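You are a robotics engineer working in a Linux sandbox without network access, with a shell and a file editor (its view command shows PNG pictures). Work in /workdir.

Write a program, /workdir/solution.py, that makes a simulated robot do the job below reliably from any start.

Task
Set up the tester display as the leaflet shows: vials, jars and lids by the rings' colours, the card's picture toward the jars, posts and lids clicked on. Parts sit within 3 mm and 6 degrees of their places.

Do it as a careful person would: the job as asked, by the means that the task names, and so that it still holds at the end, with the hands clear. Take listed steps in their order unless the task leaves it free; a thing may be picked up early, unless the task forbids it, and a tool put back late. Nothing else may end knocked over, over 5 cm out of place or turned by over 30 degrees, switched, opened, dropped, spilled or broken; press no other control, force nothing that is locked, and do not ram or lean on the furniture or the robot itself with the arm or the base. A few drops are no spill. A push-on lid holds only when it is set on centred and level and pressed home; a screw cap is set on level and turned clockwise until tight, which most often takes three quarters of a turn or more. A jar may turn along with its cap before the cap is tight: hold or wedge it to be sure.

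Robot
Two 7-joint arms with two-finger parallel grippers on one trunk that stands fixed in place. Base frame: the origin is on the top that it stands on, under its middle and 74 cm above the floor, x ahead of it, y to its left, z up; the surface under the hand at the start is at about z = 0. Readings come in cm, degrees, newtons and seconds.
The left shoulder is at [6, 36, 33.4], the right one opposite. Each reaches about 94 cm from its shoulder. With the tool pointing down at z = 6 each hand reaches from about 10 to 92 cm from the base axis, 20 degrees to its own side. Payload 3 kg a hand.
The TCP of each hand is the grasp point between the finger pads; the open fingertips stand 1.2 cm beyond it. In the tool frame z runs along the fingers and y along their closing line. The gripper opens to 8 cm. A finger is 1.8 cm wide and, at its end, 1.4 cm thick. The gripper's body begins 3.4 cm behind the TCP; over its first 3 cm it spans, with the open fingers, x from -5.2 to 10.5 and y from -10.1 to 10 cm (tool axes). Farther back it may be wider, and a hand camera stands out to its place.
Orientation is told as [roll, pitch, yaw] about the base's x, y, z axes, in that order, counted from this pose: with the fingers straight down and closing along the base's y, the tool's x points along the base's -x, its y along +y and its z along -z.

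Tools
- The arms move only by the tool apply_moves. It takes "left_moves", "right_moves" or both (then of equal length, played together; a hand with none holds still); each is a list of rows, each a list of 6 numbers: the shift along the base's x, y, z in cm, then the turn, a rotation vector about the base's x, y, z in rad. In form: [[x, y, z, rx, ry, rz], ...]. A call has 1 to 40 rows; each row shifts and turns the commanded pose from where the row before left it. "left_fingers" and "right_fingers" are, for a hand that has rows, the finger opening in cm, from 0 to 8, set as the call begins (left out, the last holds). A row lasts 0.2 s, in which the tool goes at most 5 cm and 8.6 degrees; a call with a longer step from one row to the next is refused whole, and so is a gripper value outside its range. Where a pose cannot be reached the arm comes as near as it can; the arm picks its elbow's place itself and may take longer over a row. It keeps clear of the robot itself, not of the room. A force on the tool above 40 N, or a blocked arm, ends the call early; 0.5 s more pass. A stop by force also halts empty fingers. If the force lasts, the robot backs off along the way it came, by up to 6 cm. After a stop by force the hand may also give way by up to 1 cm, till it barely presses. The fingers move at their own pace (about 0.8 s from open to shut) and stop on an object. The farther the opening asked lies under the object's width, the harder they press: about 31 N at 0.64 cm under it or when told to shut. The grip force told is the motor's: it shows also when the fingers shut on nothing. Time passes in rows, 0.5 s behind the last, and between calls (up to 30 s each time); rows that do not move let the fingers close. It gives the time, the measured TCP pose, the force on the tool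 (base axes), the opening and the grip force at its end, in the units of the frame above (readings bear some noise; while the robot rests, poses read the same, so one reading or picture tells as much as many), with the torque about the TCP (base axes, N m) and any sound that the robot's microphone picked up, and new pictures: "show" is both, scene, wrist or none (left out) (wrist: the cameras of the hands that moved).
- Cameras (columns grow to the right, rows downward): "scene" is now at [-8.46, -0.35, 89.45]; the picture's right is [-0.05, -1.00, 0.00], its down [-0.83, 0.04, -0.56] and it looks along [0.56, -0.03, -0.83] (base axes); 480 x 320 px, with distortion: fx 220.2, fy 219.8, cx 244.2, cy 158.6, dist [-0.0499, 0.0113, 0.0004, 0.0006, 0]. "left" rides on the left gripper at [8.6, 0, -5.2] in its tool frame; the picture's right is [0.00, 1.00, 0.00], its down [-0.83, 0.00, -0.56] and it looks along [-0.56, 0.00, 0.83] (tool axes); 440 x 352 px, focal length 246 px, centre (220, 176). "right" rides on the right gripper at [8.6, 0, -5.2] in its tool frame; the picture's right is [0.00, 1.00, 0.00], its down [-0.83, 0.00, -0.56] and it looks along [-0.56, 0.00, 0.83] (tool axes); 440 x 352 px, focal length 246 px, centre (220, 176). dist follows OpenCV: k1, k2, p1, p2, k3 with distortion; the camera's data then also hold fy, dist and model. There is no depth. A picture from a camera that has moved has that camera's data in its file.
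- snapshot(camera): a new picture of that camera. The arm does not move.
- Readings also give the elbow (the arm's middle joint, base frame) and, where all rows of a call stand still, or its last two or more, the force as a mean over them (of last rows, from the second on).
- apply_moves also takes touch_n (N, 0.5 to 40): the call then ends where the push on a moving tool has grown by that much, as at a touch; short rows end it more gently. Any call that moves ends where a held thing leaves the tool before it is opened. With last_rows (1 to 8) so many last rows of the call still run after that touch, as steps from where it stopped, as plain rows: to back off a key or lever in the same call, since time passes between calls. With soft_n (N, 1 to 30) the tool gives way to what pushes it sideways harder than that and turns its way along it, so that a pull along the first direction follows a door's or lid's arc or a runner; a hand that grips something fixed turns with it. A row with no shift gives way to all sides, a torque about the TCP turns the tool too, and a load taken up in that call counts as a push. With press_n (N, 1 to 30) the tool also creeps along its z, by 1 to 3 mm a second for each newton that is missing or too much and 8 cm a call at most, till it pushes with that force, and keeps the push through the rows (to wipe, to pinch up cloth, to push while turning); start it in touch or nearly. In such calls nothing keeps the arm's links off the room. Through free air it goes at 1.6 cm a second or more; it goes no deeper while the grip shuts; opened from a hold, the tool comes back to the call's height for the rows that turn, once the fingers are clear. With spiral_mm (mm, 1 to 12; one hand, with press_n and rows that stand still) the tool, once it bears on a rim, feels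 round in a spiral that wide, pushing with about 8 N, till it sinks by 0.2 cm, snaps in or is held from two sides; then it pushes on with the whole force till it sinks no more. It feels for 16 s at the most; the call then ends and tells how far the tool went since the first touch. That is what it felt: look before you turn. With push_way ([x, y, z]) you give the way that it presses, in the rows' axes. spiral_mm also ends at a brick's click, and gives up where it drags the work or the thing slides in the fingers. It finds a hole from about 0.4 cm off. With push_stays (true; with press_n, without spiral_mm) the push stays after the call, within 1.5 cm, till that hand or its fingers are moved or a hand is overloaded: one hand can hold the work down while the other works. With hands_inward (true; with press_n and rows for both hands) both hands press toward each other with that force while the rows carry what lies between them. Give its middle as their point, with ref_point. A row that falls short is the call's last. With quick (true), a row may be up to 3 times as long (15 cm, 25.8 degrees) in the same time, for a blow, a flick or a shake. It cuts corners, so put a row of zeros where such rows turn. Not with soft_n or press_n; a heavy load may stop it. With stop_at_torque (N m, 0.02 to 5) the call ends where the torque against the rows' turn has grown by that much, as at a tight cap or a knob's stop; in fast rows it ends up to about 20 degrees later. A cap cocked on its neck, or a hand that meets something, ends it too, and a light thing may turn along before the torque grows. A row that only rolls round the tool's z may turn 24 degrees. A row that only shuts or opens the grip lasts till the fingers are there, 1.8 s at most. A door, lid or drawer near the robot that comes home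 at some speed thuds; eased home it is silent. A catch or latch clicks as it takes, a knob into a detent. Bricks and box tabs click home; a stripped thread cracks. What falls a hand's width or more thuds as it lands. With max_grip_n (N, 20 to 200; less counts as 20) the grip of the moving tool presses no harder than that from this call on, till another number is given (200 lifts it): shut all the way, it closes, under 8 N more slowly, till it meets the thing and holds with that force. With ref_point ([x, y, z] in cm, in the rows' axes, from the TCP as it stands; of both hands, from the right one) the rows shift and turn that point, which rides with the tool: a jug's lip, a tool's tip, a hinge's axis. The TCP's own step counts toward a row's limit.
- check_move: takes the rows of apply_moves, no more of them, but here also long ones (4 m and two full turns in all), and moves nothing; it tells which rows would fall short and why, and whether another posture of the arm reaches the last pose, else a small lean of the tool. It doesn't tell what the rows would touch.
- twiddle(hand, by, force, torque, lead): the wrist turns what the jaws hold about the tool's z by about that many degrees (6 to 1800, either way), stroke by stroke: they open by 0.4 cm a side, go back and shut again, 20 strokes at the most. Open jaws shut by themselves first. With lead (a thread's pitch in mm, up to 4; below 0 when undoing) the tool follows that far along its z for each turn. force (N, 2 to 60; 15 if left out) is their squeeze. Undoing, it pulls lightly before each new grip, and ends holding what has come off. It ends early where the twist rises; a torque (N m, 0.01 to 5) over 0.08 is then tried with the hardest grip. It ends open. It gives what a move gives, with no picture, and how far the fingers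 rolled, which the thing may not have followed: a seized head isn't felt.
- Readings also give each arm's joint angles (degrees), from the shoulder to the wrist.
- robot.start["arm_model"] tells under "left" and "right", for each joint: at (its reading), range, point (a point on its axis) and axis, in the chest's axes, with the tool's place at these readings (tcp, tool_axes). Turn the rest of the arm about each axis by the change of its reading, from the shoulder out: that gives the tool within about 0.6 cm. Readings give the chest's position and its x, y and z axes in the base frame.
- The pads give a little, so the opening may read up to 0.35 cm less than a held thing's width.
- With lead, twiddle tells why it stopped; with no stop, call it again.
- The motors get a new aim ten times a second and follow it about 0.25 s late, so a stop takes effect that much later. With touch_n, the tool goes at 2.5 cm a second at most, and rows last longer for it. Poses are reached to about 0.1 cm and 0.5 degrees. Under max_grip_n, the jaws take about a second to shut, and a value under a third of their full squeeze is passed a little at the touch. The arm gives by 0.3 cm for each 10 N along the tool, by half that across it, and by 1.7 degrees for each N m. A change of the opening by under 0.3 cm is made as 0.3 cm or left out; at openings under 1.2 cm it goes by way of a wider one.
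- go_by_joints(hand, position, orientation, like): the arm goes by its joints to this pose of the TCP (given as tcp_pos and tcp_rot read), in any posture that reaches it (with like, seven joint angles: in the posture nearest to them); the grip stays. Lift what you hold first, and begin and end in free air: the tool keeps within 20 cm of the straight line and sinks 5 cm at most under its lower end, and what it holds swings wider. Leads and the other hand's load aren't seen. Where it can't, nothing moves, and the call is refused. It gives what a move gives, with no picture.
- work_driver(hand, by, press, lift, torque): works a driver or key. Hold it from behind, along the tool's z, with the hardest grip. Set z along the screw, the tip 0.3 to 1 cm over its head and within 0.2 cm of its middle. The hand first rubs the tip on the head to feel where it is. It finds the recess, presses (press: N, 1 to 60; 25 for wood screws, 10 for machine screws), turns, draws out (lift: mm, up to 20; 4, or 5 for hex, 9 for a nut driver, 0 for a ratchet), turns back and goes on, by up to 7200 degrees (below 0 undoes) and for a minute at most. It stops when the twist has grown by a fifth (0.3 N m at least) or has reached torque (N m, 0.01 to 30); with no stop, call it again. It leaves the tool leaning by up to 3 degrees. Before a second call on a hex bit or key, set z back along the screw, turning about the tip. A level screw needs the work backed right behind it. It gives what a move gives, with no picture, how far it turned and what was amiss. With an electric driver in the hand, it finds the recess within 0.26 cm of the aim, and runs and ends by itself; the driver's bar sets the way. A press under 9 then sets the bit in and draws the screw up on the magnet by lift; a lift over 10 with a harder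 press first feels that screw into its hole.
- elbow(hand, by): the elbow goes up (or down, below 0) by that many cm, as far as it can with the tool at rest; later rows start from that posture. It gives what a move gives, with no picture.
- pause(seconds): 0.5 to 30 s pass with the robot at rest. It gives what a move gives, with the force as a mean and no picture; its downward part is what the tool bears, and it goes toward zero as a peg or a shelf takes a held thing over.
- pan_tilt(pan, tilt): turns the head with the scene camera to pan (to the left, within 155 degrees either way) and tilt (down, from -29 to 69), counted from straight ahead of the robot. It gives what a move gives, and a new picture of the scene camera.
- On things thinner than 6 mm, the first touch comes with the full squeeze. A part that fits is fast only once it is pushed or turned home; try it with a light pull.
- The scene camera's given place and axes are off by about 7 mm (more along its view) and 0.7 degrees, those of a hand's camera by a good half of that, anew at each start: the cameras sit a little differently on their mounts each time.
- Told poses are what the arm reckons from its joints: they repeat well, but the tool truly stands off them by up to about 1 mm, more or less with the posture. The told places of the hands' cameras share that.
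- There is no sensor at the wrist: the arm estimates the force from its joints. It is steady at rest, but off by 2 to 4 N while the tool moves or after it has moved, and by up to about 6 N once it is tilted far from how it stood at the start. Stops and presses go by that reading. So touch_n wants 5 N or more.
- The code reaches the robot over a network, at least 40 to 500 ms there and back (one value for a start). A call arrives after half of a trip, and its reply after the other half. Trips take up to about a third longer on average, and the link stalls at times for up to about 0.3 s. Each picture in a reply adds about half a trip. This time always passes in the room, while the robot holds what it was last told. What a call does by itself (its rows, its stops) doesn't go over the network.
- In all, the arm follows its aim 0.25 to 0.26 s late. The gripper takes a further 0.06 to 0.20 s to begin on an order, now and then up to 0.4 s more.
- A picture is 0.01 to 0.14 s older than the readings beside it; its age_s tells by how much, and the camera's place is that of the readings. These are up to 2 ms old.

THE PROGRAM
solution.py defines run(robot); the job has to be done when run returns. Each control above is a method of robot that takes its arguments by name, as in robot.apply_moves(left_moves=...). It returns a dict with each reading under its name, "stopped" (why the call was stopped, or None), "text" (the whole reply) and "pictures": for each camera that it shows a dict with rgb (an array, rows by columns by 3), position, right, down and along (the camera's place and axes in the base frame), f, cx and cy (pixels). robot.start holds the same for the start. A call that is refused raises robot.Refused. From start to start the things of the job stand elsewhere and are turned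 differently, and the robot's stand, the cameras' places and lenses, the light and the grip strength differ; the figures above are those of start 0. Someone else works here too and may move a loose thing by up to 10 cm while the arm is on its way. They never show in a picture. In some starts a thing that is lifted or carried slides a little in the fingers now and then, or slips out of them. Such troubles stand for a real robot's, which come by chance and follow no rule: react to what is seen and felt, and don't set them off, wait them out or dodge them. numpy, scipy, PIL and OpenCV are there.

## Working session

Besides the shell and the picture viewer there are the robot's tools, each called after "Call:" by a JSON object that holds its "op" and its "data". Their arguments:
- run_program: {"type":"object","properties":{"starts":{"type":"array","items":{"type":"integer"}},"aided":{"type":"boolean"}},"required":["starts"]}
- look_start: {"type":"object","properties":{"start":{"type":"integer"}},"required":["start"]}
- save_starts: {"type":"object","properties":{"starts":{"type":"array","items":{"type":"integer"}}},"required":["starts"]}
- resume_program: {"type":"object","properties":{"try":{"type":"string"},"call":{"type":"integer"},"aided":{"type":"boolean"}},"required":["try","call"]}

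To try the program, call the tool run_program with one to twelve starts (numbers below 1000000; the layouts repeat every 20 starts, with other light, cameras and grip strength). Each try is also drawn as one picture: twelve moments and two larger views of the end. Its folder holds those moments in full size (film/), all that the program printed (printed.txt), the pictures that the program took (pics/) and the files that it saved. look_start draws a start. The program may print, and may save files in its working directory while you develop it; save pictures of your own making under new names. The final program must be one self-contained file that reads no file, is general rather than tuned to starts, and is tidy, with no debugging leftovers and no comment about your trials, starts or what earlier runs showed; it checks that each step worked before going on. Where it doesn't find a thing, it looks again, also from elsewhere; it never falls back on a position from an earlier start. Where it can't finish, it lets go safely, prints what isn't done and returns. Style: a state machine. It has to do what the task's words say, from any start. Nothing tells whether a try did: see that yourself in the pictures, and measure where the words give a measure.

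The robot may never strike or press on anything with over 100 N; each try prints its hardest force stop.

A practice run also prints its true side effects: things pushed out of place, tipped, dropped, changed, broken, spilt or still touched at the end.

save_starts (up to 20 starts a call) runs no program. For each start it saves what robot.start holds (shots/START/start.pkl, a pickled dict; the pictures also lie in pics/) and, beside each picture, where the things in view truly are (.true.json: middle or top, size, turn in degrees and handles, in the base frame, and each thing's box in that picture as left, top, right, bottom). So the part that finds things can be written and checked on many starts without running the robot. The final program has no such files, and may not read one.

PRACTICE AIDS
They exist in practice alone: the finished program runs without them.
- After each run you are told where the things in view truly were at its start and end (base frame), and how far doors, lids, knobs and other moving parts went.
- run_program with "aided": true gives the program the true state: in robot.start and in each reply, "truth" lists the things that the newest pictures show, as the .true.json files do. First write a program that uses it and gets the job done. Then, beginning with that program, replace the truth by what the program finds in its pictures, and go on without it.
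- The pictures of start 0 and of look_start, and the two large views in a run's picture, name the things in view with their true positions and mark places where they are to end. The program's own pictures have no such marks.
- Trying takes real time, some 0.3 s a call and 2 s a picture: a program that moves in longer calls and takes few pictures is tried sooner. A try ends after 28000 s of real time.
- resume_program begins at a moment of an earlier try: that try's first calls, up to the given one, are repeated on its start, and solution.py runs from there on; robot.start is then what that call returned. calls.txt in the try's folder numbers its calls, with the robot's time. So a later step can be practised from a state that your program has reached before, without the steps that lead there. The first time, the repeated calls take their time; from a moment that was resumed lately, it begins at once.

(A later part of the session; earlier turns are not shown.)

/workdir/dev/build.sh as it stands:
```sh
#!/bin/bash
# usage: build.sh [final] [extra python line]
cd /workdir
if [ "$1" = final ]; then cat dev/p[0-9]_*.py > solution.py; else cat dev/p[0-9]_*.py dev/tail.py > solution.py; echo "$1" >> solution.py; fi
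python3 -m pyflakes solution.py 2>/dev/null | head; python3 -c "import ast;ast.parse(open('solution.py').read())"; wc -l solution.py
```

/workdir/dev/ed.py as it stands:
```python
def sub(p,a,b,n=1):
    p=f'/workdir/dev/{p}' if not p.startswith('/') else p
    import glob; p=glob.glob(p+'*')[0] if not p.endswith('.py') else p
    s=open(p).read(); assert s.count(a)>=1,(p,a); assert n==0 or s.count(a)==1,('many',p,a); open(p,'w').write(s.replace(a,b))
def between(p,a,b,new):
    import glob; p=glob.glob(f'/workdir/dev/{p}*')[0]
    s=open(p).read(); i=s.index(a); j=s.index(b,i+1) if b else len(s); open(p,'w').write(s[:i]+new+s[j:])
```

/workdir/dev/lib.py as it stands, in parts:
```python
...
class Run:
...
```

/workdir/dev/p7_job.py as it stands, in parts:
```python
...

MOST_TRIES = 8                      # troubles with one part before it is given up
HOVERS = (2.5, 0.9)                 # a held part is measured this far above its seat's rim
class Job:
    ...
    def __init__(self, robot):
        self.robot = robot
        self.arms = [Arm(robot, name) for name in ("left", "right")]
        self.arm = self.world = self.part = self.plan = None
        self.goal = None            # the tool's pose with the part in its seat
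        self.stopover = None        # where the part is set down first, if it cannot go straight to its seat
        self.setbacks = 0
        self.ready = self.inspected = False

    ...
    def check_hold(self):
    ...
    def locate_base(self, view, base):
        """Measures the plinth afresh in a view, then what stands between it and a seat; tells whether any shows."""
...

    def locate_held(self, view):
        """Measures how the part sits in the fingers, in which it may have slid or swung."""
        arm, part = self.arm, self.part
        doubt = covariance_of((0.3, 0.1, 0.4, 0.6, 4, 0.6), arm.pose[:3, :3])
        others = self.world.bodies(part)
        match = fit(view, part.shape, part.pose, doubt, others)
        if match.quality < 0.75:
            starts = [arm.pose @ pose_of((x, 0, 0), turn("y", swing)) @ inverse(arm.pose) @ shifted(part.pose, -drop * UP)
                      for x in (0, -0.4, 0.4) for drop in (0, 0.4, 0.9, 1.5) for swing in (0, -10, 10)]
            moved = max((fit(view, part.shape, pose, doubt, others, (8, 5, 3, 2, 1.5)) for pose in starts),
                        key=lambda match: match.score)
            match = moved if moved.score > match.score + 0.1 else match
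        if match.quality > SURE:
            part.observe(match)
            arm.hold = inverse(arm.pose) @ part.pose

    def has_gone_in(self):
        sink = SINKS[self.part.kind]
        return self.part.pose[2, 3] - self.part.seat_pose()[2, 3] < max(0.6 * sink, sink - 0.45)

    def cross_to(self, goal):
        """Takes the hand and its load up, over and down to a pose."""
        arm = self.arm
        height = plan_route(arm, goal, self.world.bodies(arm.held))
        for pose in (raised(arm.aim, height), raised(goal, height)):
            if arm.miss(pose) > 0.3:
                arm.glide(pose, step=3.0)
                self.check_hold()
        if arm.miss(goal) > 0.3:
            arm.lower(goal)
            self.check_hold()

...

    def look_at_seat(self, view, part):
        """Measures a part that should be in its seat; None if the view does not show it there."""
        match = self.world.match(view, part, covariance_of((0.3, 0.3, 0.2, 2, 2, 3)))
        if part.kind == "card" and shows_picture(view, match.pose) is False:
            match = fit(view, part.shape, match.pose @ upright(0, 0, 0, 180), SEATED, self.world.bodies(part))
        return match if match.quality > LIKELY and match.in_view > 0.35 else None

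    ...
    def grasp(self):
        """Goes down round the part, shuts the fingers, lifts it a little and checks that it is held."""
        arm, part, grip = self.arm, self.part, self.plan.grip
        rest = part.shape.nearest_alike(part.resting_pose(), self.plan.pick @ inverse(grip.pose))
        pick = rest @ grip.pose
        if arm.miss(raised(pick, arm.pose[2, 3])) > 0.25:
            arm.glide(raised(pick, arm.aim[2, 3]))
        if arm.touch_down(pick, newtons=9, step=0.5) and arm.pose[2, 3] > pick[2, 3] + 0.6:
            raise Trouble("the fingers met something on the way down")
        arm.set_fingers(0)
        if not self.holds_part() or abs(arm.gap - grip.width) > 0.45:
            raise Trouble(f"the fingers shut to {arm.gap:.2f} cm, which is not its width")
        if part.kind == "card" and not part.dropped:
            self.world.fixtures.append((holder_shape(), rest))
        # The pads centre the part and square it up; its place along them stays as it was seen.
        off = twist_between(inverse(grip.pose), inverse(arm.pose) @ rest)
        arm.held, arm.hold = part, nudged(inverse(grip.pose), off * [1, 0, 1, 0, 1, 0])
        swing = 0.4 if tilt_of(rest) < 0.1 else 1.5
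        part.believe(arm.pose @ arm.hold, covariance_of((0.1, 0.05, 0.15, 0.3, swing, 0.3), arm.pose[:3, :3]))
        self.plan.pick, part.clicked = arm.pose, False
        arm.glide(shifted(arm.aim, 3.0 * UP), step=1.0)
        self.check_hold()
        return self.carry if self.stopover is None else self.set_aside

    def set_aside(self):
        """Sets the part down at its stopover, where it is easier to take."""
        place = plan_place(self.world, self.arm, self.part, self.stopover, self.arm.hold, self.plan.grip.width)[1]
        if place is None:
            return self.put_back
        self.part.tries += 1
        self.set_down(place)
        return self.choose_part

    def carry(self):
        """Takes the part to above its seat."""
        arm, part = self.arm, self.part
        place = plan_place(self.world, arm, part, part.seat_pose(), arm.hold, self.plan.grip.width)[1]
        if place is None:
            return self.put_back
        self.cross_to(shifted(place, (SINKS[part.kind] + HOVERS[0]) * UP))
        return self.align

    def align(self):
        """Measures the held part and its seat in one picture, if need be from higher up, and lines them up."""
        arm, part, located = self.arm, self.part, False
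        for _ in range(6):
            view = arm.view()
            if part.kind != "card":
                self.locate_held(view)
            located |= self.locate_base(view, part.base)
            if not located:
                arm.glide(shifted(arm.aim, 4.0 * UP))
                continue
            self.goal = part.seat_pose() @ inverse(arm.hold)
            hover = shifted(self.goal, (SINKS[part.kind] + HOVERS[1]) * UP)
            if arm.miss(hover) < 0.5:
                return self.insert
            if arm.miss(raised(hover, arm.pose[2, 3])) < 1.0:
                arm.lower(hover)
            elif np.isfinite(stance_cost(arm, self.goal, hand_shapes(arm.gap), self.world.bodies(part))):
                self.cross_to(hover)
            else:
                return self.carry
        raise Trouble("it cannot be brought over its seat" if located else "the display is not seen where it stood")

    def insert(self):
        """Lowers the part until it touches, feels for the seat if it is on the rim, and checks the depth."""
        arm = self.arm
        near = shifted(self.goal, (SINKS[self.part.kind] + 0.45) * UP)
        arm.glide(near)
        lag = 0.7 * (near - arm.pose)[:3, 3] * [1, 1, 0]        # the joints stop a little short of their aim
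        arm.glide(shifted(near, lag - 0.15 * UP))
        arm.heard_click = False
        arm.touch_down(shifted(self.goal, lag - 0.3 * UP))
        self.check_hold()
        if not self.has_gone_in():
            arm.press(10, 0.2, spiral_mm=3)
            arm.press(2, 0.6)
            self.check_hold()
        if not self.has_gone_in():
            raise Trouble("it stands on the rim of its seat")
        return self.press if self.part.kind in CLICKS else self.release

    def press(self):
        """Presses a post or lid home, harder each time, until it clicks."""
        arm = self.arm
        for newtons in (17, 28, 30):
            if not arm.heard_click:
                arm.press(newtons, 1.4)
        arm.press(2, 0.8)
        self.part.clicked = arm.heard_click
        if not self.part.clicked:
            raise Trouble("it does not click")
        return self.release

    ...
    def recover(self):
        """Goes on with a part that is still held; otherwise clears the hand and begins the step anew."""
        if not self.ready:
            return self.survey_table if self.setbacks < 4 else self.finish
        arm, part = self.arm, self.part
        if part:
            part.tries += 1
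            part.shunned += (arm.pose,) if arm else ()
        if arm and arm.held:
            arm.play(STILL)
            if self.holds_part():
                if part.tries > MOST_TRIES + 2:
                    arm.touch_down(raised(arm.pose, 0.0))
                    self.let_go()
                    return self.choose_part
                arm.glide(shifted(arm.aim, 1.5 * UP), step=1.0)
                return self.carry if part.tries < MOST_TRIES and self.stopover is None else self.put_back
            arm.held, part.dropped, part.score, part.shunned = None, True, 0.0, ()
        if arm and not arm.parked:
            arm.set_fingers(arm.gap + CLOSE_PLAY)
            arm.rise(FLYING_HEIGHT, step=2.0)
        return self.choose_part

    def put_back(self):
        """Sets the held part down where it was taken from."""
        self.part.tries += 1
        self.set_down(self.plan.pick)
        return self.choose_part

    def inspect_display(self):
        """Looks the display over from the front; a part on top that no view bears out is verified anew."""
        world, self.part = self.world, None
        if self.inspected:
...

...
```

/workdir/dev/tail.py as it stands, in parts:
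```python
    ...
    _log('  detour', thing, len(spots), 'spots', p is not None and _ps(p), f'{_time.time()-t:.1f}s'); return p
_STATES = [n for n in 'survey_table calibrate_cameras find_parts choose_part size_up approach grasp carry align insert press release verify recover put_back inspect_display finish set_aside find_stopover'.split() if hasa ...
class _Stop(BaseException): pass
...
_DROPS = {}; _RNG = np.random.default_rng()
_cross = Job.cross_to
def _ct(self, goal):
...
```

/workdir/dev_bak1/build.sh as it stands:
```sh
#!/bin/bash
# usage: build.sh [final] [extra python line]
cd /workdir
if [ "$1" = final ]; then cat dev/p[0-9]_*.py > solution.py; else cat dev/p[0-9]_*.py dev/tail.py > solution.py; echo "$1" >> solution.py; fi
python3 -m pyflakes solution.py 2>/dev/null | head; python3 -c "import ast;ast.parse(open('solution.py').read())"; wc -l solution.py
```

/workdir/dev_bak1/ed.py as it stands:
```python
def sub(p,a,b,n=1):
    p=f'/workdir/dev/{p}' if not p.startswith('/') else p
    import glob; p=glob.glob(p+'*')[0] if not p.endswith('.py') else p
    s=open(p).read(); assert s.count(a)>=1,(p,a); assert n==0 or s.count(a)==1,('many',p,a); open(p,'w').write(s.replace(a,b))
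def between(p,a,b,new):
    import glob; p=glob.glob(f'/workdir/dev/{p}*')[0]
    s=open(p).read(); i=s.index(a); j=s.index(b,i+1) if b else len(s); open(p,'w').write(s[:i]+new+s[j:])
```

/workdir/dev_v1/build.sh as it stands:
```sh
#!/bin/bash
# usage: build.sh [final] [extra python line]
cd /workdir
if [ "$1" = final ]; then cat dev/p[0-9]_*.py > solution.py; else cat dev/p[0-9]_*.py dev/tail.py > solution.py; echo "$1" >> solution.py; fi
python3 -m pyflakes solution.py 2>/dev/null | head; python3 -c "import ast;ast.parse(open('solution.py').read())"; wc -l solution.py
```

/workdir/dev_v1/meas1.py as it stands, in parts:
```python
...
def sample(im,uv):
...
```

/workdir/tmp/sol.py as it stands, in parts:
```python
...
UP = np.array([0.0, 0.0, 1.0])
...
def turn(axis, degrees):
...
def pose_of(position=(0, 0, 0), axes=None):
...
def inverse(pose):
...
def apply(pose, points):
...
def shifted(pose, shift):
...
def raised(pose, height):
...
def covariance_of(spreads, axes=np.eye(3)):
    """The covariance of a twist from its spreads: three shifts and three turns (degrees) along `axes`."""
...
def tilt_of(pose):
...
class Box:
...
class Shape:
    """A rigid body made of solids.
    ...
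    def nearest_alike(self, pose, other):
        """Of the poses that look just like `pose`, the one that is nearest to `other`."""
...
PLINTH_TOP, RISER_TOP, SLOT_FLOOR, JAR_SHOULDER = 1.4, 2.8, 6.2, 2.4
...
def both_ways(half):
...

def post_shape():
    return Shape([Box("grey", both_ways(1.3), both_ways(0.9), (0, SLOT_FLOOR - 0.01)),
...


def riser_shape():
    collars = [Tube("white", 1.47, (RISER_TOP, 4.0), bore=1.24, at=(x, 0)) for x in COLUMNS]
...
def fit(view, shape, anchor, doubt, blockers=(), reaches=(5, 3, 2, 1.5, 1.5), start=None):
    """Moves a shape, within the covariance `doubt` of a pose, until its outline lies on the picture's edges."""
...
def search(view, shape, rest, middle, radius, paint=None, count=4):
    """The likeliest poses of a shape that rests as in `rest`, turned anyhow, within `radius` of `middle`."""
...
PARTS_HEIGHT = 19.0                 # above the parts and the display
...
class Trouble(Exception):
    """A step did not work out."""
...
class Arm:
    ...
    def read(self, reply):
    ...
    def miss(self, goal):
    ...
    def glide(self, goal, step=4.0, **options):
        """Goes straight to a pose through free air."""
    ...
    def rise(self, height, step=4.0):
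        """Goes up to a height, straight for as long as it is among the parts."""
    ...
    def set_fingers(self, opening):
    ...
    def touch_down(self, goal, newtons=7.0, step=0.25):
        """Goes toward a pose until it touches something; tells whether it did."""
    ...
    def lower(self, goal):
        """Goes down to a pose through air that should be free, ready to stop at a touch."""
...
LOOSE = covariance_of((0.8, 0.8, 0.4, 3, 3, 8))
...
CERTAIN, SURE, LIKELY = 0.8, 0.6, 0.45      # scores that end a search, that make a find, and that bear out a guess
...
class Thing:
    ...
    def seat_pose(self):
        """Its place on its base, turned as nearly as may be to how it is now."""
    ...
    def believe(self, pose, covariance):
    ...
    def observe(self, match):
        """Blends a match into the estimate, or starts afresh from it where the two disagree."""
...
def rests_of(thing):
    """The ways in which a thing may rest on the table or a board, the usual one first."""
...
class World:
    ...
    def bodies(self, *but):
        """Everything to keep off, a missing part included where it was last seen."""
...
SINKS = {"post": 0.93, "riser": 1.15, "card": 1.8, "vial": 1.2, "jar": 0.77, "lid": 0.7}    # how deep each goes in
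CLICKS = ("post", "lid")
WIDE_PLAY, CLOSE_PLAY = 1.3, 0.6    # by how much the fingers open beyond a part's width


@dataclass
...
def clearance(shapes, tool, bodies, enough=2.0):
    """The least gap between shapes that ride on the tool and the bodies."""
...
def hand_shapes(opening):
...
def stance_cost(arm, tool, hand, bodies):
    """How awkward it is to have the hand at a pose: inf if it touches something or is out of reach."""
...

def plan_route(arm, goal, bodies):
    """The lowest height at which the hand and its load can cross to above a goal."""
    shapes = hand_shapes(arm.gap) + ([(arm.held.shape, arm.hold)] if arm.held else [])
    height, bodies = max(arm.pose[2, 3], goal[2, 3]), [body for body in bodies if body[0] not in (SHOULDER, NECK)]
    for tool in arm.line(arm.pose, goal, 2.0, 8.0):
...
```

```bash
cd /workdir/dev; cp -r /workdir/dev /workdir/tmp/dev_bak_027; python3 - <<'EOF'
from ed import *
between('p2','def post_shape():','def riser_shape','''def post_shape(slot="shade", top="grey"):
    """A bar with a slot across its upper end, wider at the mouth."""
    solids = [Box("grey", both_ways(1.3), both_ways(0.9), (0, SLOT_FLOOR - 0.01)),
              Box(slot, both_ways(1.295), both_ways(0.245), (SLOT_FLOOR - 0.02, SLOT_FLOOR))]
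    for side in (-1, 1):
        for paint, half, inner, outer, z in (("grey", 1.3, 0.25, 0.9, (SLOT_FLOOR - 0.02, 7.74)), ("grey", 1.3, 0.41, 0.9, (7.73, 7.995)),
                                             (slot, 1.295, 0.245, 0.41, (SLOT_FLOOR, 7.75)), (top, 1.295, 0.413, 0.897, (7.99, 8.0))):
            solids.append(Box(paint, both_ways(half), sorted((side * inner, side * outer)), z))
    return Shape(solids, 180)


SHADED_POST = post_shape("black", "black")      # as it looks under the hand that holds it


''')
sub('p6','''    shapes = hand_shapes(arm.gap) + ([(arm.held.shape, arm.hold)] if arm.held else [])
''','''    load = [(arm.held.shape, shifted(arm.hold, (0, 0, slide))) for slide in (0, MOST_SLIDE) if arm.held]
    shapes = hand_shapes(arm.gap) + load
''')
sub('p6','''WIDE_PLAY, CLOSE_PLAY = 1.3, 0.6    # by how much the fingers open beyond a part's width
''','''WIDE_PLAY, CLOSE_PLAY = 1.3, 0.6    # by how much the fingers open beyond a part's width
MOST_SLIDE = 3.5                    # how far a part can slide in the fingers and still be held
''')
sub('p6','''def plan_route(arm, goal, bodies):
    """The lowest height at which the hand and its load can cross to above a goal."""''','''def plan_opening(arm, width, bodies):
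    """The widest opening for which the fingers have room where they are."""
    opening = width + CLOSE_PLAY
    while opening < width + 2.5 and clearance(hand_shapes(opening + 0.5)[1:], arm.pose, bodies) > 0.5:
        opening += 0.5
    return opening


def plan_route(arm, goal, bodies):
    """The lowest height at which the hand and its load, even if that slides, can cross to above a goal."""''')
between('p7','    def locate_held(self, view):','    def has_gone_in','''    def locate_held(self, view):
        """Measures how the part sits in the fingers, in which it may have slid or swung."""
        arm, part = self.arm, self.part
        if part.kind == "card":
            return
        shape, others = SHADED_POST if part.kind == "post" else part.shape, self.world.bodies(part)
        doubt = covariance_of((0.3, 0.1, 0.4, 0.6, 4, 0.6), arm.pose[:3, :3])
        match = fit(view, shape, part.pose, doubt, others)
        if match.quality < 0.75:
            starts = [shifted(arm.pose @ pose_of((x, 0, 0), turn("y", swing)) @ inverse(self.plan.grip.pose), -drop * UP)
                      for x in (0, -0.4, 0.4) for drop in (0, 0.4, 0.9, 1.5, 2.1, 2.7) for swing in (0, -10, 10)]
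            moved = max((fit(view, shape, pose, doubt, others, (8, 5, 3, 2, 1.5)) for pose in starts), key=lambda match: match.score)
            match = moved if moved.quality > max(0.68, match.quality + 0.1) else match
        if match.quality > SURE:
            match.pose = shape.nearest_alike(match.pose, part.pose)
            part.observe(match)
            arm.hold = inverse(arm.pose) @ part.pose

''')
between('p7','    def cross_to(self, goal):','    def look_at_seat','''    def cross_over(self, goal):
        """Takes the hand and its load up and over to above a pose."""
        arm = self.arm
        height = plan_route(arm, goal, self.world.bodies(arm.held))
        for pose in (raised(arm.aim, height), raised(goal, height)):
            if arm.miss(pose) > 0.3:
                arm.glide(pose, step=3.0)
                self.check_hold()

    def let_go(self):
        """Opens the fingers and draws them off the part."""
        arm, part = self.arm, self.arm.held
        arm.set_fingers(plan_opening(arm, self.plan.grip.width, self.world.bodies(part)))
        arm.held = None
        arm.rise(apply(part.pose, part.shape.skin)[:, 2].max() + 7.0, step=2.0)

    def set_down(self, tool, rest):
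        """Sets the held part down on the table or a board, where it comes to the pose `rest`."""
        self.part.tries += 1
        above = shifted(tool, (MOST_SLIDE + 1) * UP)
        self.cross_over(above)
        self.arm.lower(above)
        if not self.arm.touch_down(shifted(tool, -1.0 * UP)):
            raise Trouble("there is nothing under it to stand on")
        self.let_go()
        self.part.believe(rest, LOOSE)
        return self.choose_part

''')
sub('p7','''        self.plan.pick, part.clicked = arm.pose, False
''','''        self.origin, self.fumbles, part.clicked = (arm.pose, part.pose), 0, False
''')
sub('p7','''        if place is None:
            return self.put_back
        self.part.tries += 1
        self.set_down(place)
        return self.choose_part
''','''        return self.put_back if place is None else self.set_down(place, self.stopover)
''')
sub('p7','''        self.cross_to(shifted(place, (SINKS[part.kind] + HOVERS[0]) * UP))
''','''        self.cross_over(shifted(place, (SINKS[part.kind] + HOVERS[0]) * UP))
''')
between('p7','    def align(self):','    def insert(self):','''    def align(self):
        """Comes down over the seat in stages; at each, one picture measures both the held part and its seat."""
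        arm, part, located = self.arm, self.part, False
        for _ in range(7):
            view = arm.view()
            self.locate_held(view)
            located |= self.locate_base(view, part.base)
            if not located:
                arm.glide(shifted(arm.aim, 4.0 * UP))
                continue
            self.goal = part.seat_pose() @ inverse(arm.hold)
            high, low = (shifted(self.goal, (SINKS[part.kind] + above) * UP) for above in HOVERS)
            if arm.miss(low) < 0.5:
                return self.insert
            hover = high if arm.pose[2, 3] > high[2, 3] + 4.0 else low
            if arm.miss(raised(hover, arm.pose[2, 3])) > 1.0:
                if np.isinf(stance_cost(arm, self.goal, hand_shapes(arm.gap), self.world.bodies(part))):
                    return self.carry
                self.cross_over(hover)
            arm.lower(hover)
            self.check_hold()
        raise Trouble("it cannot be brought over its seat" if located else "the display is not seen where it stood")

''')
sub('p7','''        for newtons in (17, 28, 30):
            if not arm.heard_click:
                arm.press(newtons, 1.4)
''','''        for newtons in (11, 17, 22, 27, 30):
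            if not arm.heard_click:
                arm.press(newtons, 1.2)
''')
sub('p7','''                if part.tries > MOST_TRIES + 2:
                    arm.touch_down(raised(arm.pose, 0.0))
                    self.let_go()
                    return self.choose_part
                arm.glide(shifted(arm.aim, 1.5 * UP), step=1.0)
                return self.carry if part.tries < MOST_TRIES and self.stopover is None else self.put_back
''','''                self.fumbles += 1
                return self.draw_back
''')
between('p7','    def put_back(self):','    def inspect_display','''    def draw_back(self):
        """Lifts the held part clear and looks again; after a second trouble it is set down, to be taken anew."""
        arm = self.arm
        if self.fumbles > 5:
            arm.touch_down(raised(arm.pose, 0.0))
            self.let_go()
            return self.choose_part
        arm.glide(shifted(arm.aim, 1.5 * UP), step=1.0)
        arm.rise(PARTS_HEIGHT, step=2.0)
        view = arm.view()
        self.locate_held(view)
        self.locate_base(view, self.part.base)
        return self.carry if self.fumbles < 2 and self.stopover is None else self.put_back

    def put_back(self):
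        """Sets the held part down where it was taken from."""
        return self.set_down(*self.origin)

''')
sub('p7','''        self.setbacks = 0
        self.ready''','''        self.origin = None          # the poses of the tool and the part when that was taken
        self.setbacks = self.fumbles = 0        # troubles in all, and since the part was taken
        self.ready''')
sub('p7','MOST_TRIES = 8    ','MOST_TRIES = 10   ')
sub('p7','"""Goes on with a part that is still held; otherwise clears the hand and begins the step anew."""','"""Clears the hand and begins the step anew, unless the part is still held."""')
s=open('tail.py').read().replace('Job.cross_to','Job.cross_over').replace('set_aside find_stopover','set_aside find_stopover draw_back')
open('tail.py','w').write(s)
EOF
grep -n "cross_to\|plan.pick" p*.py; sed -n '/def recover/,/def inspect_display/p' p7_job.py; cat t_post.py | head -40; head -30 t_parts.py
```

```text
p6_plan.py:113:def plan_pick(world, arm, thing, start, grip, place, limit):
p6_plan.py:140:                pick_cost, pick = plan_pick(world, arm, thing, start, grip, place, limit - least - place_cost)
p7_job.py:300:            pose = raised(plan.pick, apply(part.pose, part.shape.skin)[:, 2].max() + above)
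p7_job.py:324:        rest = part.shape.nearest_alike(part.resting_pose(), self.plan.pick @ inverse(grip.pose))
    def recover(self):
        """Clears the hand and begins the step anew, unless the part is still held."""
        if not self.ready:
            return self.survey_table if self.setbacks < 4 else self.finish
        arm, part = self.arm, self.part
        if part:
            part.tries += 1
            part.shunned += (arm.pose,) if arm else ()
        if arm and arm.held:
            arm.play(STILL)
            if self.holds_part():
                self.fumbles += 1
                return self.draw_back
            arm.held, part.dropped, part.score, part.shunned = None, True, 0.0, ()
        if arm and not arm.parked:
            arm.set_fingers(arm.gap + CLOSE_PLAY)
            arm.rise(FLYING_HEIGHT, step=2.0)
        return self.choose_part

    def draw_back(self):
        """Lifts the held part clear and looks again; after a second trouble it is set down, to be taken anew."""
        arm = self.arm
        if self.fumbles > 5:
            arm.touch_down(raised(arm.pose, 0.0))
            self.let_go()
            return self.choose_part
        arm.glide(shifted(arm.aim, 1.5 * UP), step=1.0)
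        arm.rise(PARTS_HEIGHT, step=2.0)
        view = arm.view()
        self.locate_held(view)
        self.locate_base(view, self.part.base)
        return self.carry if self.fumbles < 2 and self.stopover is None else self.put_back

    def put_back(self):
        """Sets the held part down where it was taken from."""
        return self.set_down(*self.origin)

    def inspect_display(self):
from lib import *
import sol, sys
R=Run('025_start27')
def variants():
    yield 'now', post_shape()
    yield 'dark', Shape([Box("grey", both_ways(1.3), both_ways(0.9), (0, SLOT_FLOOR - 0.01)),
                  Box("black", both_ways(1.3), both_ways(0.29), (SLOT_FLOOR - 0.02, SLOT_FLOOR)),
                  *(Box("grey", both_ways(1.3), y, (SLOT_FLOOR - 0.02, 8.0)) for y in ((-0.9, -0.29), (0.29, 0.9))),
                  *(Box("black", both_ways(1.28), y, (SLOT_FLOOR, 7.98)) for y in ((-0.29, -0.28), (0.28, 0.29)))], 180)
# middles, axis direction (foot->top)
cases=[(n,(52.05,13.3,1.2),-100+0) for n in (18,22,23,24,25,26)]+[(n,(42.2,18.8,1.5),-60) for n in (35,39,40,42,43,47,48,49,53,56,60,61,70,74,75)]
for name,S in variants():
    print(name)
    for n,mid,d in cases:
        rs=[r for r in R.rec if r['n']==n]
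        if not rs: continue
        r=[x for x in rs if x['thing']=='post'][0]; v=R.view(r); out=[]
        for roll in (0,90):
            for flip in (0,180):
                ax=turn('z',d+flip)@turn('y',90)@turn('z',roll+90)
                pose=pose_of(np.array(mid)+[0,0,.4*(roll==90)]-ax@S.middle,ax)
                m=fit(v,S,pose,LOOSE,others(r),(7,4,3,2,1.5)); out.append(f'{m.quality:.2f}/{m.score:.2f}')
        print(n,out,'el',round(np.degrees(np.arccos(unit(v.eye-mid)[2]))))
import sys; sys.path.insert(0,'dev')
from lib import *
from t_fit import view,L
S={'post':(post_shape(),None),'riser':(riser_shape(),'wood'),'card':(card_shape(),None)}
for c in COLOURS if 'ALL' in os.environ else ():
    S[c+' vial']=(vial_shape(c),c); S[c+' jar']=(jar_shape(c),c); S[c+' lid']=(lid_shape(c),c)
def tname(n):
    w=n.split()
    if 'post' in n: return 'post'
    if 'riser' in n: return 'riser'
    if 'card' in n: return 'card'
    if 'plinth' in n: return 'plinth'
    return w[0]+' '+w[-1]
T=[(tname(t['name']),np.array(t['centre'])) for t in truth(0)]+[('purple lid',np.array([45,18,1.3]))]
for i in map(int,sys.argv[1:]):
    v=view(i); items=[]
    mid=v.on_level(v.centre[None],0)[0]; rad=np.linalg.norm(mid-v.eye)*1.2
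    print('view',i,L[i]['tag'],mid,rad)
    for n,(sh,paint) in S.items():
        t0=time.time()
        rests=[upright(0,0,.3)]
        if 'vial' in n: rests.append(pose_of((0,0,1.4),turn('x',90)))
        ms=[fit(v,sh,q,covariance_of([1,1,.4,3,3,10]),reaches=(8,5,3,2,1.5,1.5)) for r in rests for q in search(v,sh,r,mid,rad,paint,count=3)]
        ms.sort(key=lambda m:-m.score)
        out=[]
        for m in ms[:3]:
            c=apply(m.pose,sh.middle); d,nm=min((np.linalg.norm(c-p),k) for k,p in T)
            out.append(f"{'OK ' if nm==n and d<1.5 else '-- '}{nm[:11]:11s} d{d:4.1f} q{m.quality:.2f} v{m.in_view:.2f} t{tilt_of(m.pose):3.0f}")
        print(f'  {n:12s} {time.time()-t0:.1f}s',' | '.join(out))
```

```bash
cd /workdir/dev; python3 - <<'EOF'
from ed import *
between('p6','def plan_opening','def plan_route','''def plan_opening(arm, width, bodies):
    """The widest opening for which the fingers have room where they are."""
    openings = width + CLOSE_PLAY + 0.5 * np.arange(5)
    room = np.minimum.accumulate([clearance(hand_shapes(opening)[1:], arm.pose, bodies, 0.55) for opening in openings])
    return openings[room > room[0] - 0.05][-1]


''')
EOF
cat > t_post5.py <<'EOF'
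from lib import *
import random; random.seed(2)
old=Shape([Box("grey", both_ways(1.3), both_ways(0.9), (0, SLOT_FLOOR - 0.01)), Box("shade", both_ways(1.3), both_ways(0.29), (SLOT_FLOOR - 0.02, SLOT_FLOOR)),
  *(Box("grey", both_ways(1.3), y, (SLOT_FLOOR - 0.02, 8.0)) for y in ((-0.9, -0.29), (0.29, 0.9)))], 180)
new=post_shape()
C=[]
for d in sorted(glob.glob('/workdir/runs/02[03567]*')):
    if not os.path.exists(d+'/rec.pkl') or d.endswith('027_start47'): continue
    R=Run(d)
    s=[r for r in R.rec if r['thing']=='post' and r['kind']=='find' and r['q']>.6]
    ly=[r for r in s if tilt_of(r['pose'])>80]; st=[r for r in s if tilt_of(r['pose'])<5]
    for r in st[:1]+random.sample(ly,min(3,len(ly))): C.append((d[-11:],R,r))
out={}
for run,R,r in C:
    v=R.view(r); mid=apply(r['pose'],new.middle); line=[]
    for nm,sh in (('old',old),('new',new)):
        th=Thing('post',sh); th.tries=int(tilt_of(r['pose'])>45); t=time.time()
        ms=[fit(v,sh,p,LOOSE,others(r),(7,4,3,2,1.5)) for rest in rests_of(th) for p in search(v,sh,rest,mid+[3,3,0],20.)]
        near=[m.score for m in ms if np.linalg.norm(apply(m.pose,sh.middle)-mid)<1.2]; far=[m.score for m in ms if np.linalg.norm(apply(m.pose,sh.middle)-mid)>=1.2 and all(n!='post' or np.linalg.norm(apply(m.pose,sh.middle)-apply(p,sh.middle))>3 for n,p in r['others'])]
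        line+=[max(near,default=0),max(far,default=0),time.time()-t]
    print(run,r['n'],round(tilt_of(r['pose'])),np.array(line),flush=True); out.setdefault(tilt_of(r['pose'])>45,[]).append(line)
for k,v in out.items(): print(k,np.mean(v,0))
EOF
python3 t_post5.py
```

```text
020_start15 11 1 [0.79 0.91 0.44 0.97 0.98 0.72]
020_start19 11 0 [0.94 0.86 0.43 0.96 0.98 0.72]
020_start21 11 1 [0.97 0.9  0.29 0.85 0.99 0.4 ]
020_start23 11 0 [0.97 0.93 0.26 1.   0.97 0.32]
020_start36 11 0 [0.93 0.89 0.26 0.95 0.78 0.31]
020_start38 12 3 [0.83 0.85 0.25 0.97 0.97 0.31]
023_start25 11 1 [0.95 0.93 0.26 0.74 0.96 0.33]
023_start78 11 1 [0.89 0.87 0.34 0.97 0.99 0.44]
025_start26 11 0 [0.94 0.87 0.26 0.98 0.89 0.31]
025_start27 11 0 [0.93 0.88 0.26 0.99 0.98 0.34]
025_start27 18 90 [0.95 0.5  3.08 0.96 0.37 3.5 ]
025_start27 18 89 [0.95 0.5  2.91 0.96 0.38 3.08]
025_start27 78 91 [0.98 0.35 4.05 0.94 0.44 4.93]
025_start28 11 0 [0.91 0.86 0.31 0.96 0.95 0.38]
025_start30 11 0 [0.91 0.88 0.26 0.96 1.   0.31]
026_start21 11 0 [0.98 0.95 0.25 0.99 0.95 0.31]
026_start21 28 89 [0.87 0.36 4.47 0.95 0.62 5.32]
026_start21 27 88 [1.   0.33 2.45 0.99 0.24 2.79]
026_start21 30 90 [0.91 0.46 6.58 0.95 0.35 9.23]
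026_start23 11 0 [0.87 0.81 0.26 0.97 0.94 0.29]
026_start23 19 89 [0.99 0.23 3.36 1.   0.48 3.75]
026_start23 18 89 [0.97 0.41 2.01 0.97 0.5  2.12]
026_start26 11 0 [0.92 0.9  0.26 0.98 0.9  0.3 ]
026_start27 11 0 [0.98 0.87 0.25 0.99 0.99 0.3 ]
026_start27 21 91 [0.92 0.56 2.77 0.86 0.41 2.93]
026_start27 29 89 [0.   0.41 3.33 0.   0.56 3.6 ]
026_start27 56 90 [1.   0.23 3.38 0.99 0.29 3.76]
027_start40 11 0 [0.92 0.87 0.26 0.98 0.86 0.31]
027_start41 11 0 [0.96 0.9  0.25 1.   0.96 0.3 ]
027_start42 11 1 [0.94 0.89 0.31 0.99 0.97 0.4 ]
027_start43 11 1 [0.94 0.9  0.23 0.98 0.99 0.28]
027_start46 11 1 [0.96 0.89 0.27 0.98 0.96 0.32]
027_start48 11 0 [0.91 0.83 0.26 0.97 0.84 0.3 ]
027_start50 11 0 [0.89 0.87 0.26 0.91 0.98 0.31]
027_start51 11 1 [0.92 0.95 0.24 0.96 0.98 0.29]
027_start57 11 1 [0.9  0.88 0.26 0.84 0.97 0.31]
False [0.92 0.89 0.28 0.95 0.95 0.36]
True [0.87 0.39 3.49 0.87 0.42 4.09]
```

```bash
cd /workdir/dev; ./build.sh "_STOP = lambda job, name: job.setbacks > 14"; n=$(grep -n "TROUBLE" /workdir/runs/027_start50/log.txt | head -1 | cut -d: -f1); sed -n "$((n-22)),$((n+24))p" /workdir/runs/027_start50/log.txt | cut -c1-210; grep -n -A22 "== inspect" /workdir/runs/027_start50/log.txt | grep -v apply | head -40 | cut -c1-150
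```

```text
2093 solution.py
[124   255s r 310] == align riser 
[125   255s r 311]     pic 29 right
[125   255s r 314]   held riser q0.72 v0.67 meas [ 0.01 -0.03  0.05  0.02 -0.15 -0.15] sd [0.07 0.06 0.07 0.29 0.3  0.29] used [ 0.01 -0.01  0.04  0.01 -0.1  -0.08]
[125   255s r 314]   match 29 plinth q0.95 v0.10 (56.16,-2.29,0.03) y-85.0 t0.1 d [ 0.12  0.01 -0.01]
[126   260s r 320]     apply r 4 {'touch_n': 15} [57.26, 0.7, 7.75] [0.3, -0.1, -175.0] F [-0.2, -0.2, -1.6] g 2.99 J [29, 35, 7, 108, -7, 37, -145] ez 54.51  
[127   260s r 321]     pic 30 right
[127   260s r 324]   held riser q0.63 v0.65 meas [-0.01 -0.01 -0.07 -0.04  0.06 -0.03] sd [0.07 0.06 0.07 0.29 0.31 0.29] used [-0.   -0.   -0.03 -0.01  0.02 -0.01]
[127   260s r 324]   match 30 plinth q1.00 v0.08 (56.12,-1.85,0.01) y-85.1 t0.1 d [-0.04  0.44 -0.02]
[128   264s r 329]     apply r 1 {'touch_n': 15} [57.22, 1.14, 7.75] [0.3, -0.1, -175.0] F [-0.6, -0.5, -2.1] g 2.99 J [29, 36, 7, 108, -7, 37, -144] ez 54.29  
[129   264s r 330]     pic 31 right
[129   264s r 334]   held riser q0.62 v0.65 meas [ 0.02 -0.01 -0.02  0.    0.11 -0.02] sd [0.07 0.06 0.07 0.29 0.31 0.29] used [ 0.01 -0.   -0.   -0.    0.03 -0.  ]
[129   264s r 334]   match 31 plinth q0.95 v0.08 (56.05,-1.40,-0.02) y-84.9 t0.0 d [-0.07  0.45 -0.03]
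[130   270s r 340]     apply r 1 {'touch_n': 15} [57.16, 1.63, 7.73] [0.3, -0.1, -175.0] F [-1.2, -1.0, -2.2] g 2.99 J [31, 36, 6, 107, -6, 37, -145] ez 54.2  
[131   270s r 341]     pic 32 right
[131   270s r 344]   match 32 plinth q0.30 v0.07 (56.02,-1.28,-0.01) y-85.7 t0.0 d [-0.03  0.12  0.02]
[131   270s r 344] == insert riser 
[132   274s r 348]     apply r 1  [57.17, 1.65, 7.29] [0.3, -0.1, -175.0] F [-0.9, -0.9, -2.2] g 2.99 J [31, 36, 6, 107, -6, 37, -144] ez 53.9  
[133   275s r 351]     apply r 1  [57.16, 1.66, 7.11] [0.3, -0.1, -175.0] F [-0.7, -0.6, -2.0] g 2.99 J [31, 37, 6, 107, -6, 37, -144] ez 53.8  
[134   277s r 353]     apply r 7 {'touch_n': 7.0} [57.22, 1.72, 6.96] [0.3, -0.1, -175.0] F [-0.7, -1.1, -0.6] g 2.99 J [30, 37, 6, 107, -6, 37, -144] ez 53.71 STOP stopped in row 4 (right hand): the force on t
[135   294s r 390]     apply r 1 {'press_n': 10, 'push_way': [0, 0, -1], 'spiral_mm': 3} [56.97, 1.83, 6.55] [-0.1, 0.1, -175.9] F [0.0, -1.1, 6.4] g 2.99 J [29, 37, 8, 107, -8, 36, -142] ez 53.59  
[135   294s r 390]       TEXT er_gap: 2.99 | right_finger_force: 34.4 | right_joint angles: [28.9, 37.3, 7.9, 107.4, -8.2, 35.7, -142.2] | right_elbow: [27.92, -22.6, 53.59] | right joints allow a turn about th
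[136   296s r 392]     apply r 3 {'press_n': 2, 'push_way': [0, 0, -1]} [56.86, 1.85, 6.59] [-0.1, -0.1, -174.9] F [1.6, 0.9, 2.0] g 2.99 J [29, 37, 8, 107, -8, 36, -143] ez 53.61  
[136   296s r 392] !! TROUBLE insert riser it stands on the rim of its seat
[136   296s r 392] == recover riser h0.94 off [-0.31  0.26]
[137   297s r 394]     apply r 1  [56.86, 1.85, 6.59] [-0.1, -0.1, -174.9] F [1.5, 0.9, 2.3] g 2.99 J [29, 37, 8, 107, -8, 36, -143] ez 53.61  
[138   298s r 396]     apply r 2  [56.85, 1.82, 8.01] [-0.1, -0.2, -175.0] F [0.5, 0.6, -2.3] g 2.99 J [28, 36, 9, 108, -8, 37, -143] ez 54.41  
[138   298s r 396] == carry riser 
[139   300s r 398]     apply r 3  [56.82, 1.79, 15.17] [-0.1, -0.2, -174.9] F [0.6, 0.9, -2.5] g 2.99 J [27, 28, 11, 108, -7, 45, -144] ez 57.5  
[140   305s r 408]     apply r 23  [57.79, -4.22, 15.17] [-0.2, 0.0, 5.4] F [0.3, -0.4, -2.8] g 2.99 J [52, 25, -21, 114, 13, 43, 18] ez 58.69  
[141   308s r 413]     apply r 13 {'touch_n': 15} [57.78, -4.15, 9.21] [0.2, -0.1, 5.3] F [0.1, -0.2, -1.4] g 2.99 J [49, 32, -18, 114, 16, 36, 16] ez 56.09  
[141   308s r 413] == align riser 
[142   308s r 414]     pic 33 right
[142   308s r 418]   held riser q0.64 v0.64 meas [ 0.23 -0.06 -0.32 -0.04 -0.16 -1.64] sd [0.07 0.06 0.07 0.29 0.3  0.29] used [ 0.23 -0.06 -0.32 -0.04 -0.16 -1.64]
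[142   308s r 419]   match 33 plinth q0.21 v0.34 (56.08,-2.10,-0.14) y-84.6 t0.2 d [ 0.02 -0.71 -0.12]
[142   308s r 420]   find 33 plinth q0.00 v0.00 
[143   315s r 428]     apply r 2  [57.74, -4.18, 13.2] [0.1, -0.1, 5.3] F [1.2, -1.1, -1.2] g 2.99 J [50, 27, -19, 115, 14, 40, 17] ez 57.99  
[144   315s r 430]     pic 34 right
[144   315s r 433]   match 34 plinth q0.97 v0.44 (56.11,-2.31,0.02) y-85.0 t0.3 d [ 0.05 -0.91  0.04]
[145   320s r 437]     apply r 1  [57.95, -4.99, 13.06] [0.1, 0.4, 3.4] F [0.8, -0.9, -1.4] g 2.99 J [52, 28, -22, 115, 15, 41, 17] ez 57.91  
[146   323s r 442]     apply r 12 {'touch_n': 15} [58.0, -5.0, 7.3] [0.1, 0.4, 3.4] F [0.3, -0.2, -1.4] g 2.99 J [49, 34, -18, 114, 18, 35, 15] ez 55.19  
[147   323s r 442]     pic 35 right
[147   323s r 445]   held riser q0.61 v0.64 meas [-0.01 -0.01 -0.09  0.02 -0.01 -0.02] sd [0.07 0.06 0.07 0.29 0.3  0.29] used [-0.   -0.   -0.04  0.01 -0.   -0.01]
[147   323s r 445]   match 35 plinth q0.94 v0.25 (56.11,-2.31,0.03) y-85.0 t0.4 d [0.   0.   0.01]
[147   323s r 445] == insert riser 
[148   327s r 450]     apply r 1  [58.0, -5.0, 6.79] [0.1, 0.4, 3.4] F [0.0, 0.0, -1.5] g 2.99 J [49, 35, -18, 114, 19, 35, 15] ez 54.9  
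[149   328s r 451]     apply r 1  [57.99, -5.0, 6.69] [0.1, 0.4, 3.4] F [0.0, -0.3, -1.7] g 2.99 J [49, 35, -18, 114, 19, 34, 15] ez 54.79  
[150   331s r 455]     apply r 7 {'touch_n': 7.0} [58.03, -5.04, 5.35] [0.0, 0.3, 3.4] F [-1.0, -1.0, -0.7] g 2.99 J [48, 36, -17, 113, 19, 33, 15] ez 54.11 STOP stopped in row 7 (right hand): the force on the 
901:[443   892s r1143] == inspect_display teal lid 
903-[445   896s r1146]     go_by r 0  [50.47, -4.95, 34.0] [0.2, 0.1, 25.1] F [-0.6, 0.6, 0.6] g 4.35 J [34, -1, 1, 119, 0, 63, 10] ez 65.2  
905-[447   897s r1147]     pic 103 right
906-[447   897s r1147]   match 103 plinth q1.00 v0.45 (56.08,-2.31,-0.00) y-85.0 t0.1 d [ 0.01  0.03 -0.03]
907-[447   897s r1147]   match 103 card q0.99 v1.00 (63.41,-1.75,7.67) y-84.8 t1.6 d [ 0.24 -0.05  0.08]
908-[447   897s r1148]   match 103 pink vial q0.91 v0.88 (56.70,6.67,4.19) y-85.1 t0.8 d [ 0.03  0.14 -0.08]
909-[447   897s r1148]   match 103 teal vial q0.86 v0.82 (57.22,0.85,4.18) y-85.0 t0.6 d [ 0.05  0.11 -0.09]
910-[447   897s r1148]   match 103 orange vial q0.90 v0.84 (57.85,-5.00,4.07) y-85.0 t1.6 d [ 0.17  0.04 -0.21]
911-[447   897s r1148]   match 103 purple vial q0.89 v0.86 (58.37,-10.87,4.07) y-84.9 t1.7 d [ 0.19 -0.06 -0.21]
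912-[447   897s r1148]   match 103 pink lid q0.97 v1.00 (49.91,5.96,3.87) y-84.9 t0.9 d [0.03 0.06 0.06]
913-[447   897s r1148]   match 103 teal lid q0.97 v1.00 (50.32,0.14,3.93) y-84.8 t0.3 d [-0.05  0.09  0.13]
914-[447   897s r1148]   match 103 orange lid q0.80 v1.00 (50.91,-5.74,3.92) y-85.2 t0.7 d [-0.06 -0.03  0.11]
915-[447   897s r1148]   match 103 purple lid q0.13 v1.00 (50.66,-11.09,3.71) y-83.9 t0.7 d [-0.76  0.35 -0.07]
917-[449   902s r1151]     go_by r 0  [50.09, -0.73, 34.04] [0.2, 0.0, -15.0] F [-0.5, -0.2, -0.1] g 7.99 J [35, 2, 4, 114, 0, 63, 54] ez 64.6  
919-[451   903s r1153]     pic 104 right
920-[451   903s r1153]   match 104 plinth q1.00 v0.46 (56.07,-2.29,-0.00) y-85.0 t0.0 d [-0.01  0.02  0.  ]
921-[451   903s r1153]   match 104 purple lid q0.21 v1.00 (51.38,-11.41,3.79) y-85.0 t0.3 d [-0.03 -0.    0.01]
922-[451   903s r1153] == choose_part None 
923-[451   903s r1153] == verify purple lid h-0.00 off [0. 0.]
--
939:[459   915s r1163] == inspect_display purple lid 
940-[459   915s r1163] == finish None 
942-[461   921s r1167]     go_by r 0  [42.0, -61.25, 42.01] [0.0, -0.1, -34.9] F [0.0, 0.7, -0.6] g 7.99 J [-34, -22, -1, 128, 0, 73, 0] ez 65.79  
943-[461   921s r1167] END plinth False 1.0 (array([56.14, -2.33,  1.51]), '(56.14,-2.33,0.03) y-85.1 t0.2')
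944-[461   921s r1167] END post True 0.9 (array([62.62,  5.26,  5.4 ]), '(62.61,5.25,1.40) y-85.1 t0.2')
945-[461   921s r1167] END post True 0.98 (array([63.83, -8.69,  5.42]), '(63.82,-8.70,1.42) y-85.1 t0.2')
946-[461   921s r1167] END riser True 0.79 (array([57.48, -2.16,  3.5 ]), '(57.47,-2.17,1.50) y-85.1 t0.4')
947-[461   921s r1167] END card True 0.95 (array([63.24, -1.71, 11.81]), '(63.23,-1.71,7.61) y-85.1 t0.2')
948-[461   921s r1167] END pink vial True 0.96 (array([56.76,  6.52,  7.42]), '(56.74,6.51,4.28) y-85.1 t0.4')
949-[461   921s r1167] END teal vial True 1.0 (array([57.25,  0.74,  7.43]), '(57.24,0.73,4.29) y-85.1 t0.4')
950-[461   921s r1167] END orange vial True 0.96 (array([57.75, -5.04,  7.45]), '(57.73,-5.05,4.31) y-85.1 t0.4')
951-[461   921s r1167] END purple vial True 0.98 (array([ 58.24, -10.82,   7.47]), '(58.22,-10.83,4.33) y-85.1 t0.4')
952-[461   921s r1167] END pink jar True 0.99 (array([49.95,  5.88,  2.99]), '(49.94,5.89,1.43) y-85.1 t0.5')
953-[461   921s r1167] END teal jar True 1.0 (array([50.44,  0.05,  2.99]), '(50.43,0.06,1.44) y-85.1 t0.5')
954-[461   921s r1167] END orange jar True 0.98 (array([51.02, -5.73,  3.01]), '(51.01,-5.74,1.46) y-85.0 t0.6')
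955-[461   921s r1167] END purple jar True 0.91 (array([ 51.45, -11.45,   2.99]), '(51.44,-11.45,1.44) y-85.1 t0.5')
956-[461   921s r1167] END pink lid True 1.0 (array([49.96,  5.88,  4.49]), '(49.96,5.89,3.83) y-85.1 t0.5')
957-[461   921s r1167] END teal lid True 1.0 (array([50.45,  0.04,  4.49]), '(50.44,0.05,3.84) y-85.1 t0.5')
958-[461   921s r1167] END orange lid True 1.0 (array([51.03, -5.72,  4.51]), '(51.02,-5.71,3.86) y-85.0 t0.6')
959-[461   921s r1167] END purple lid True 1.0 (array([ 51.46, -11.45,   4.49]), '(51.46,-11.44,3.84) y-85.1 t0.5')
```

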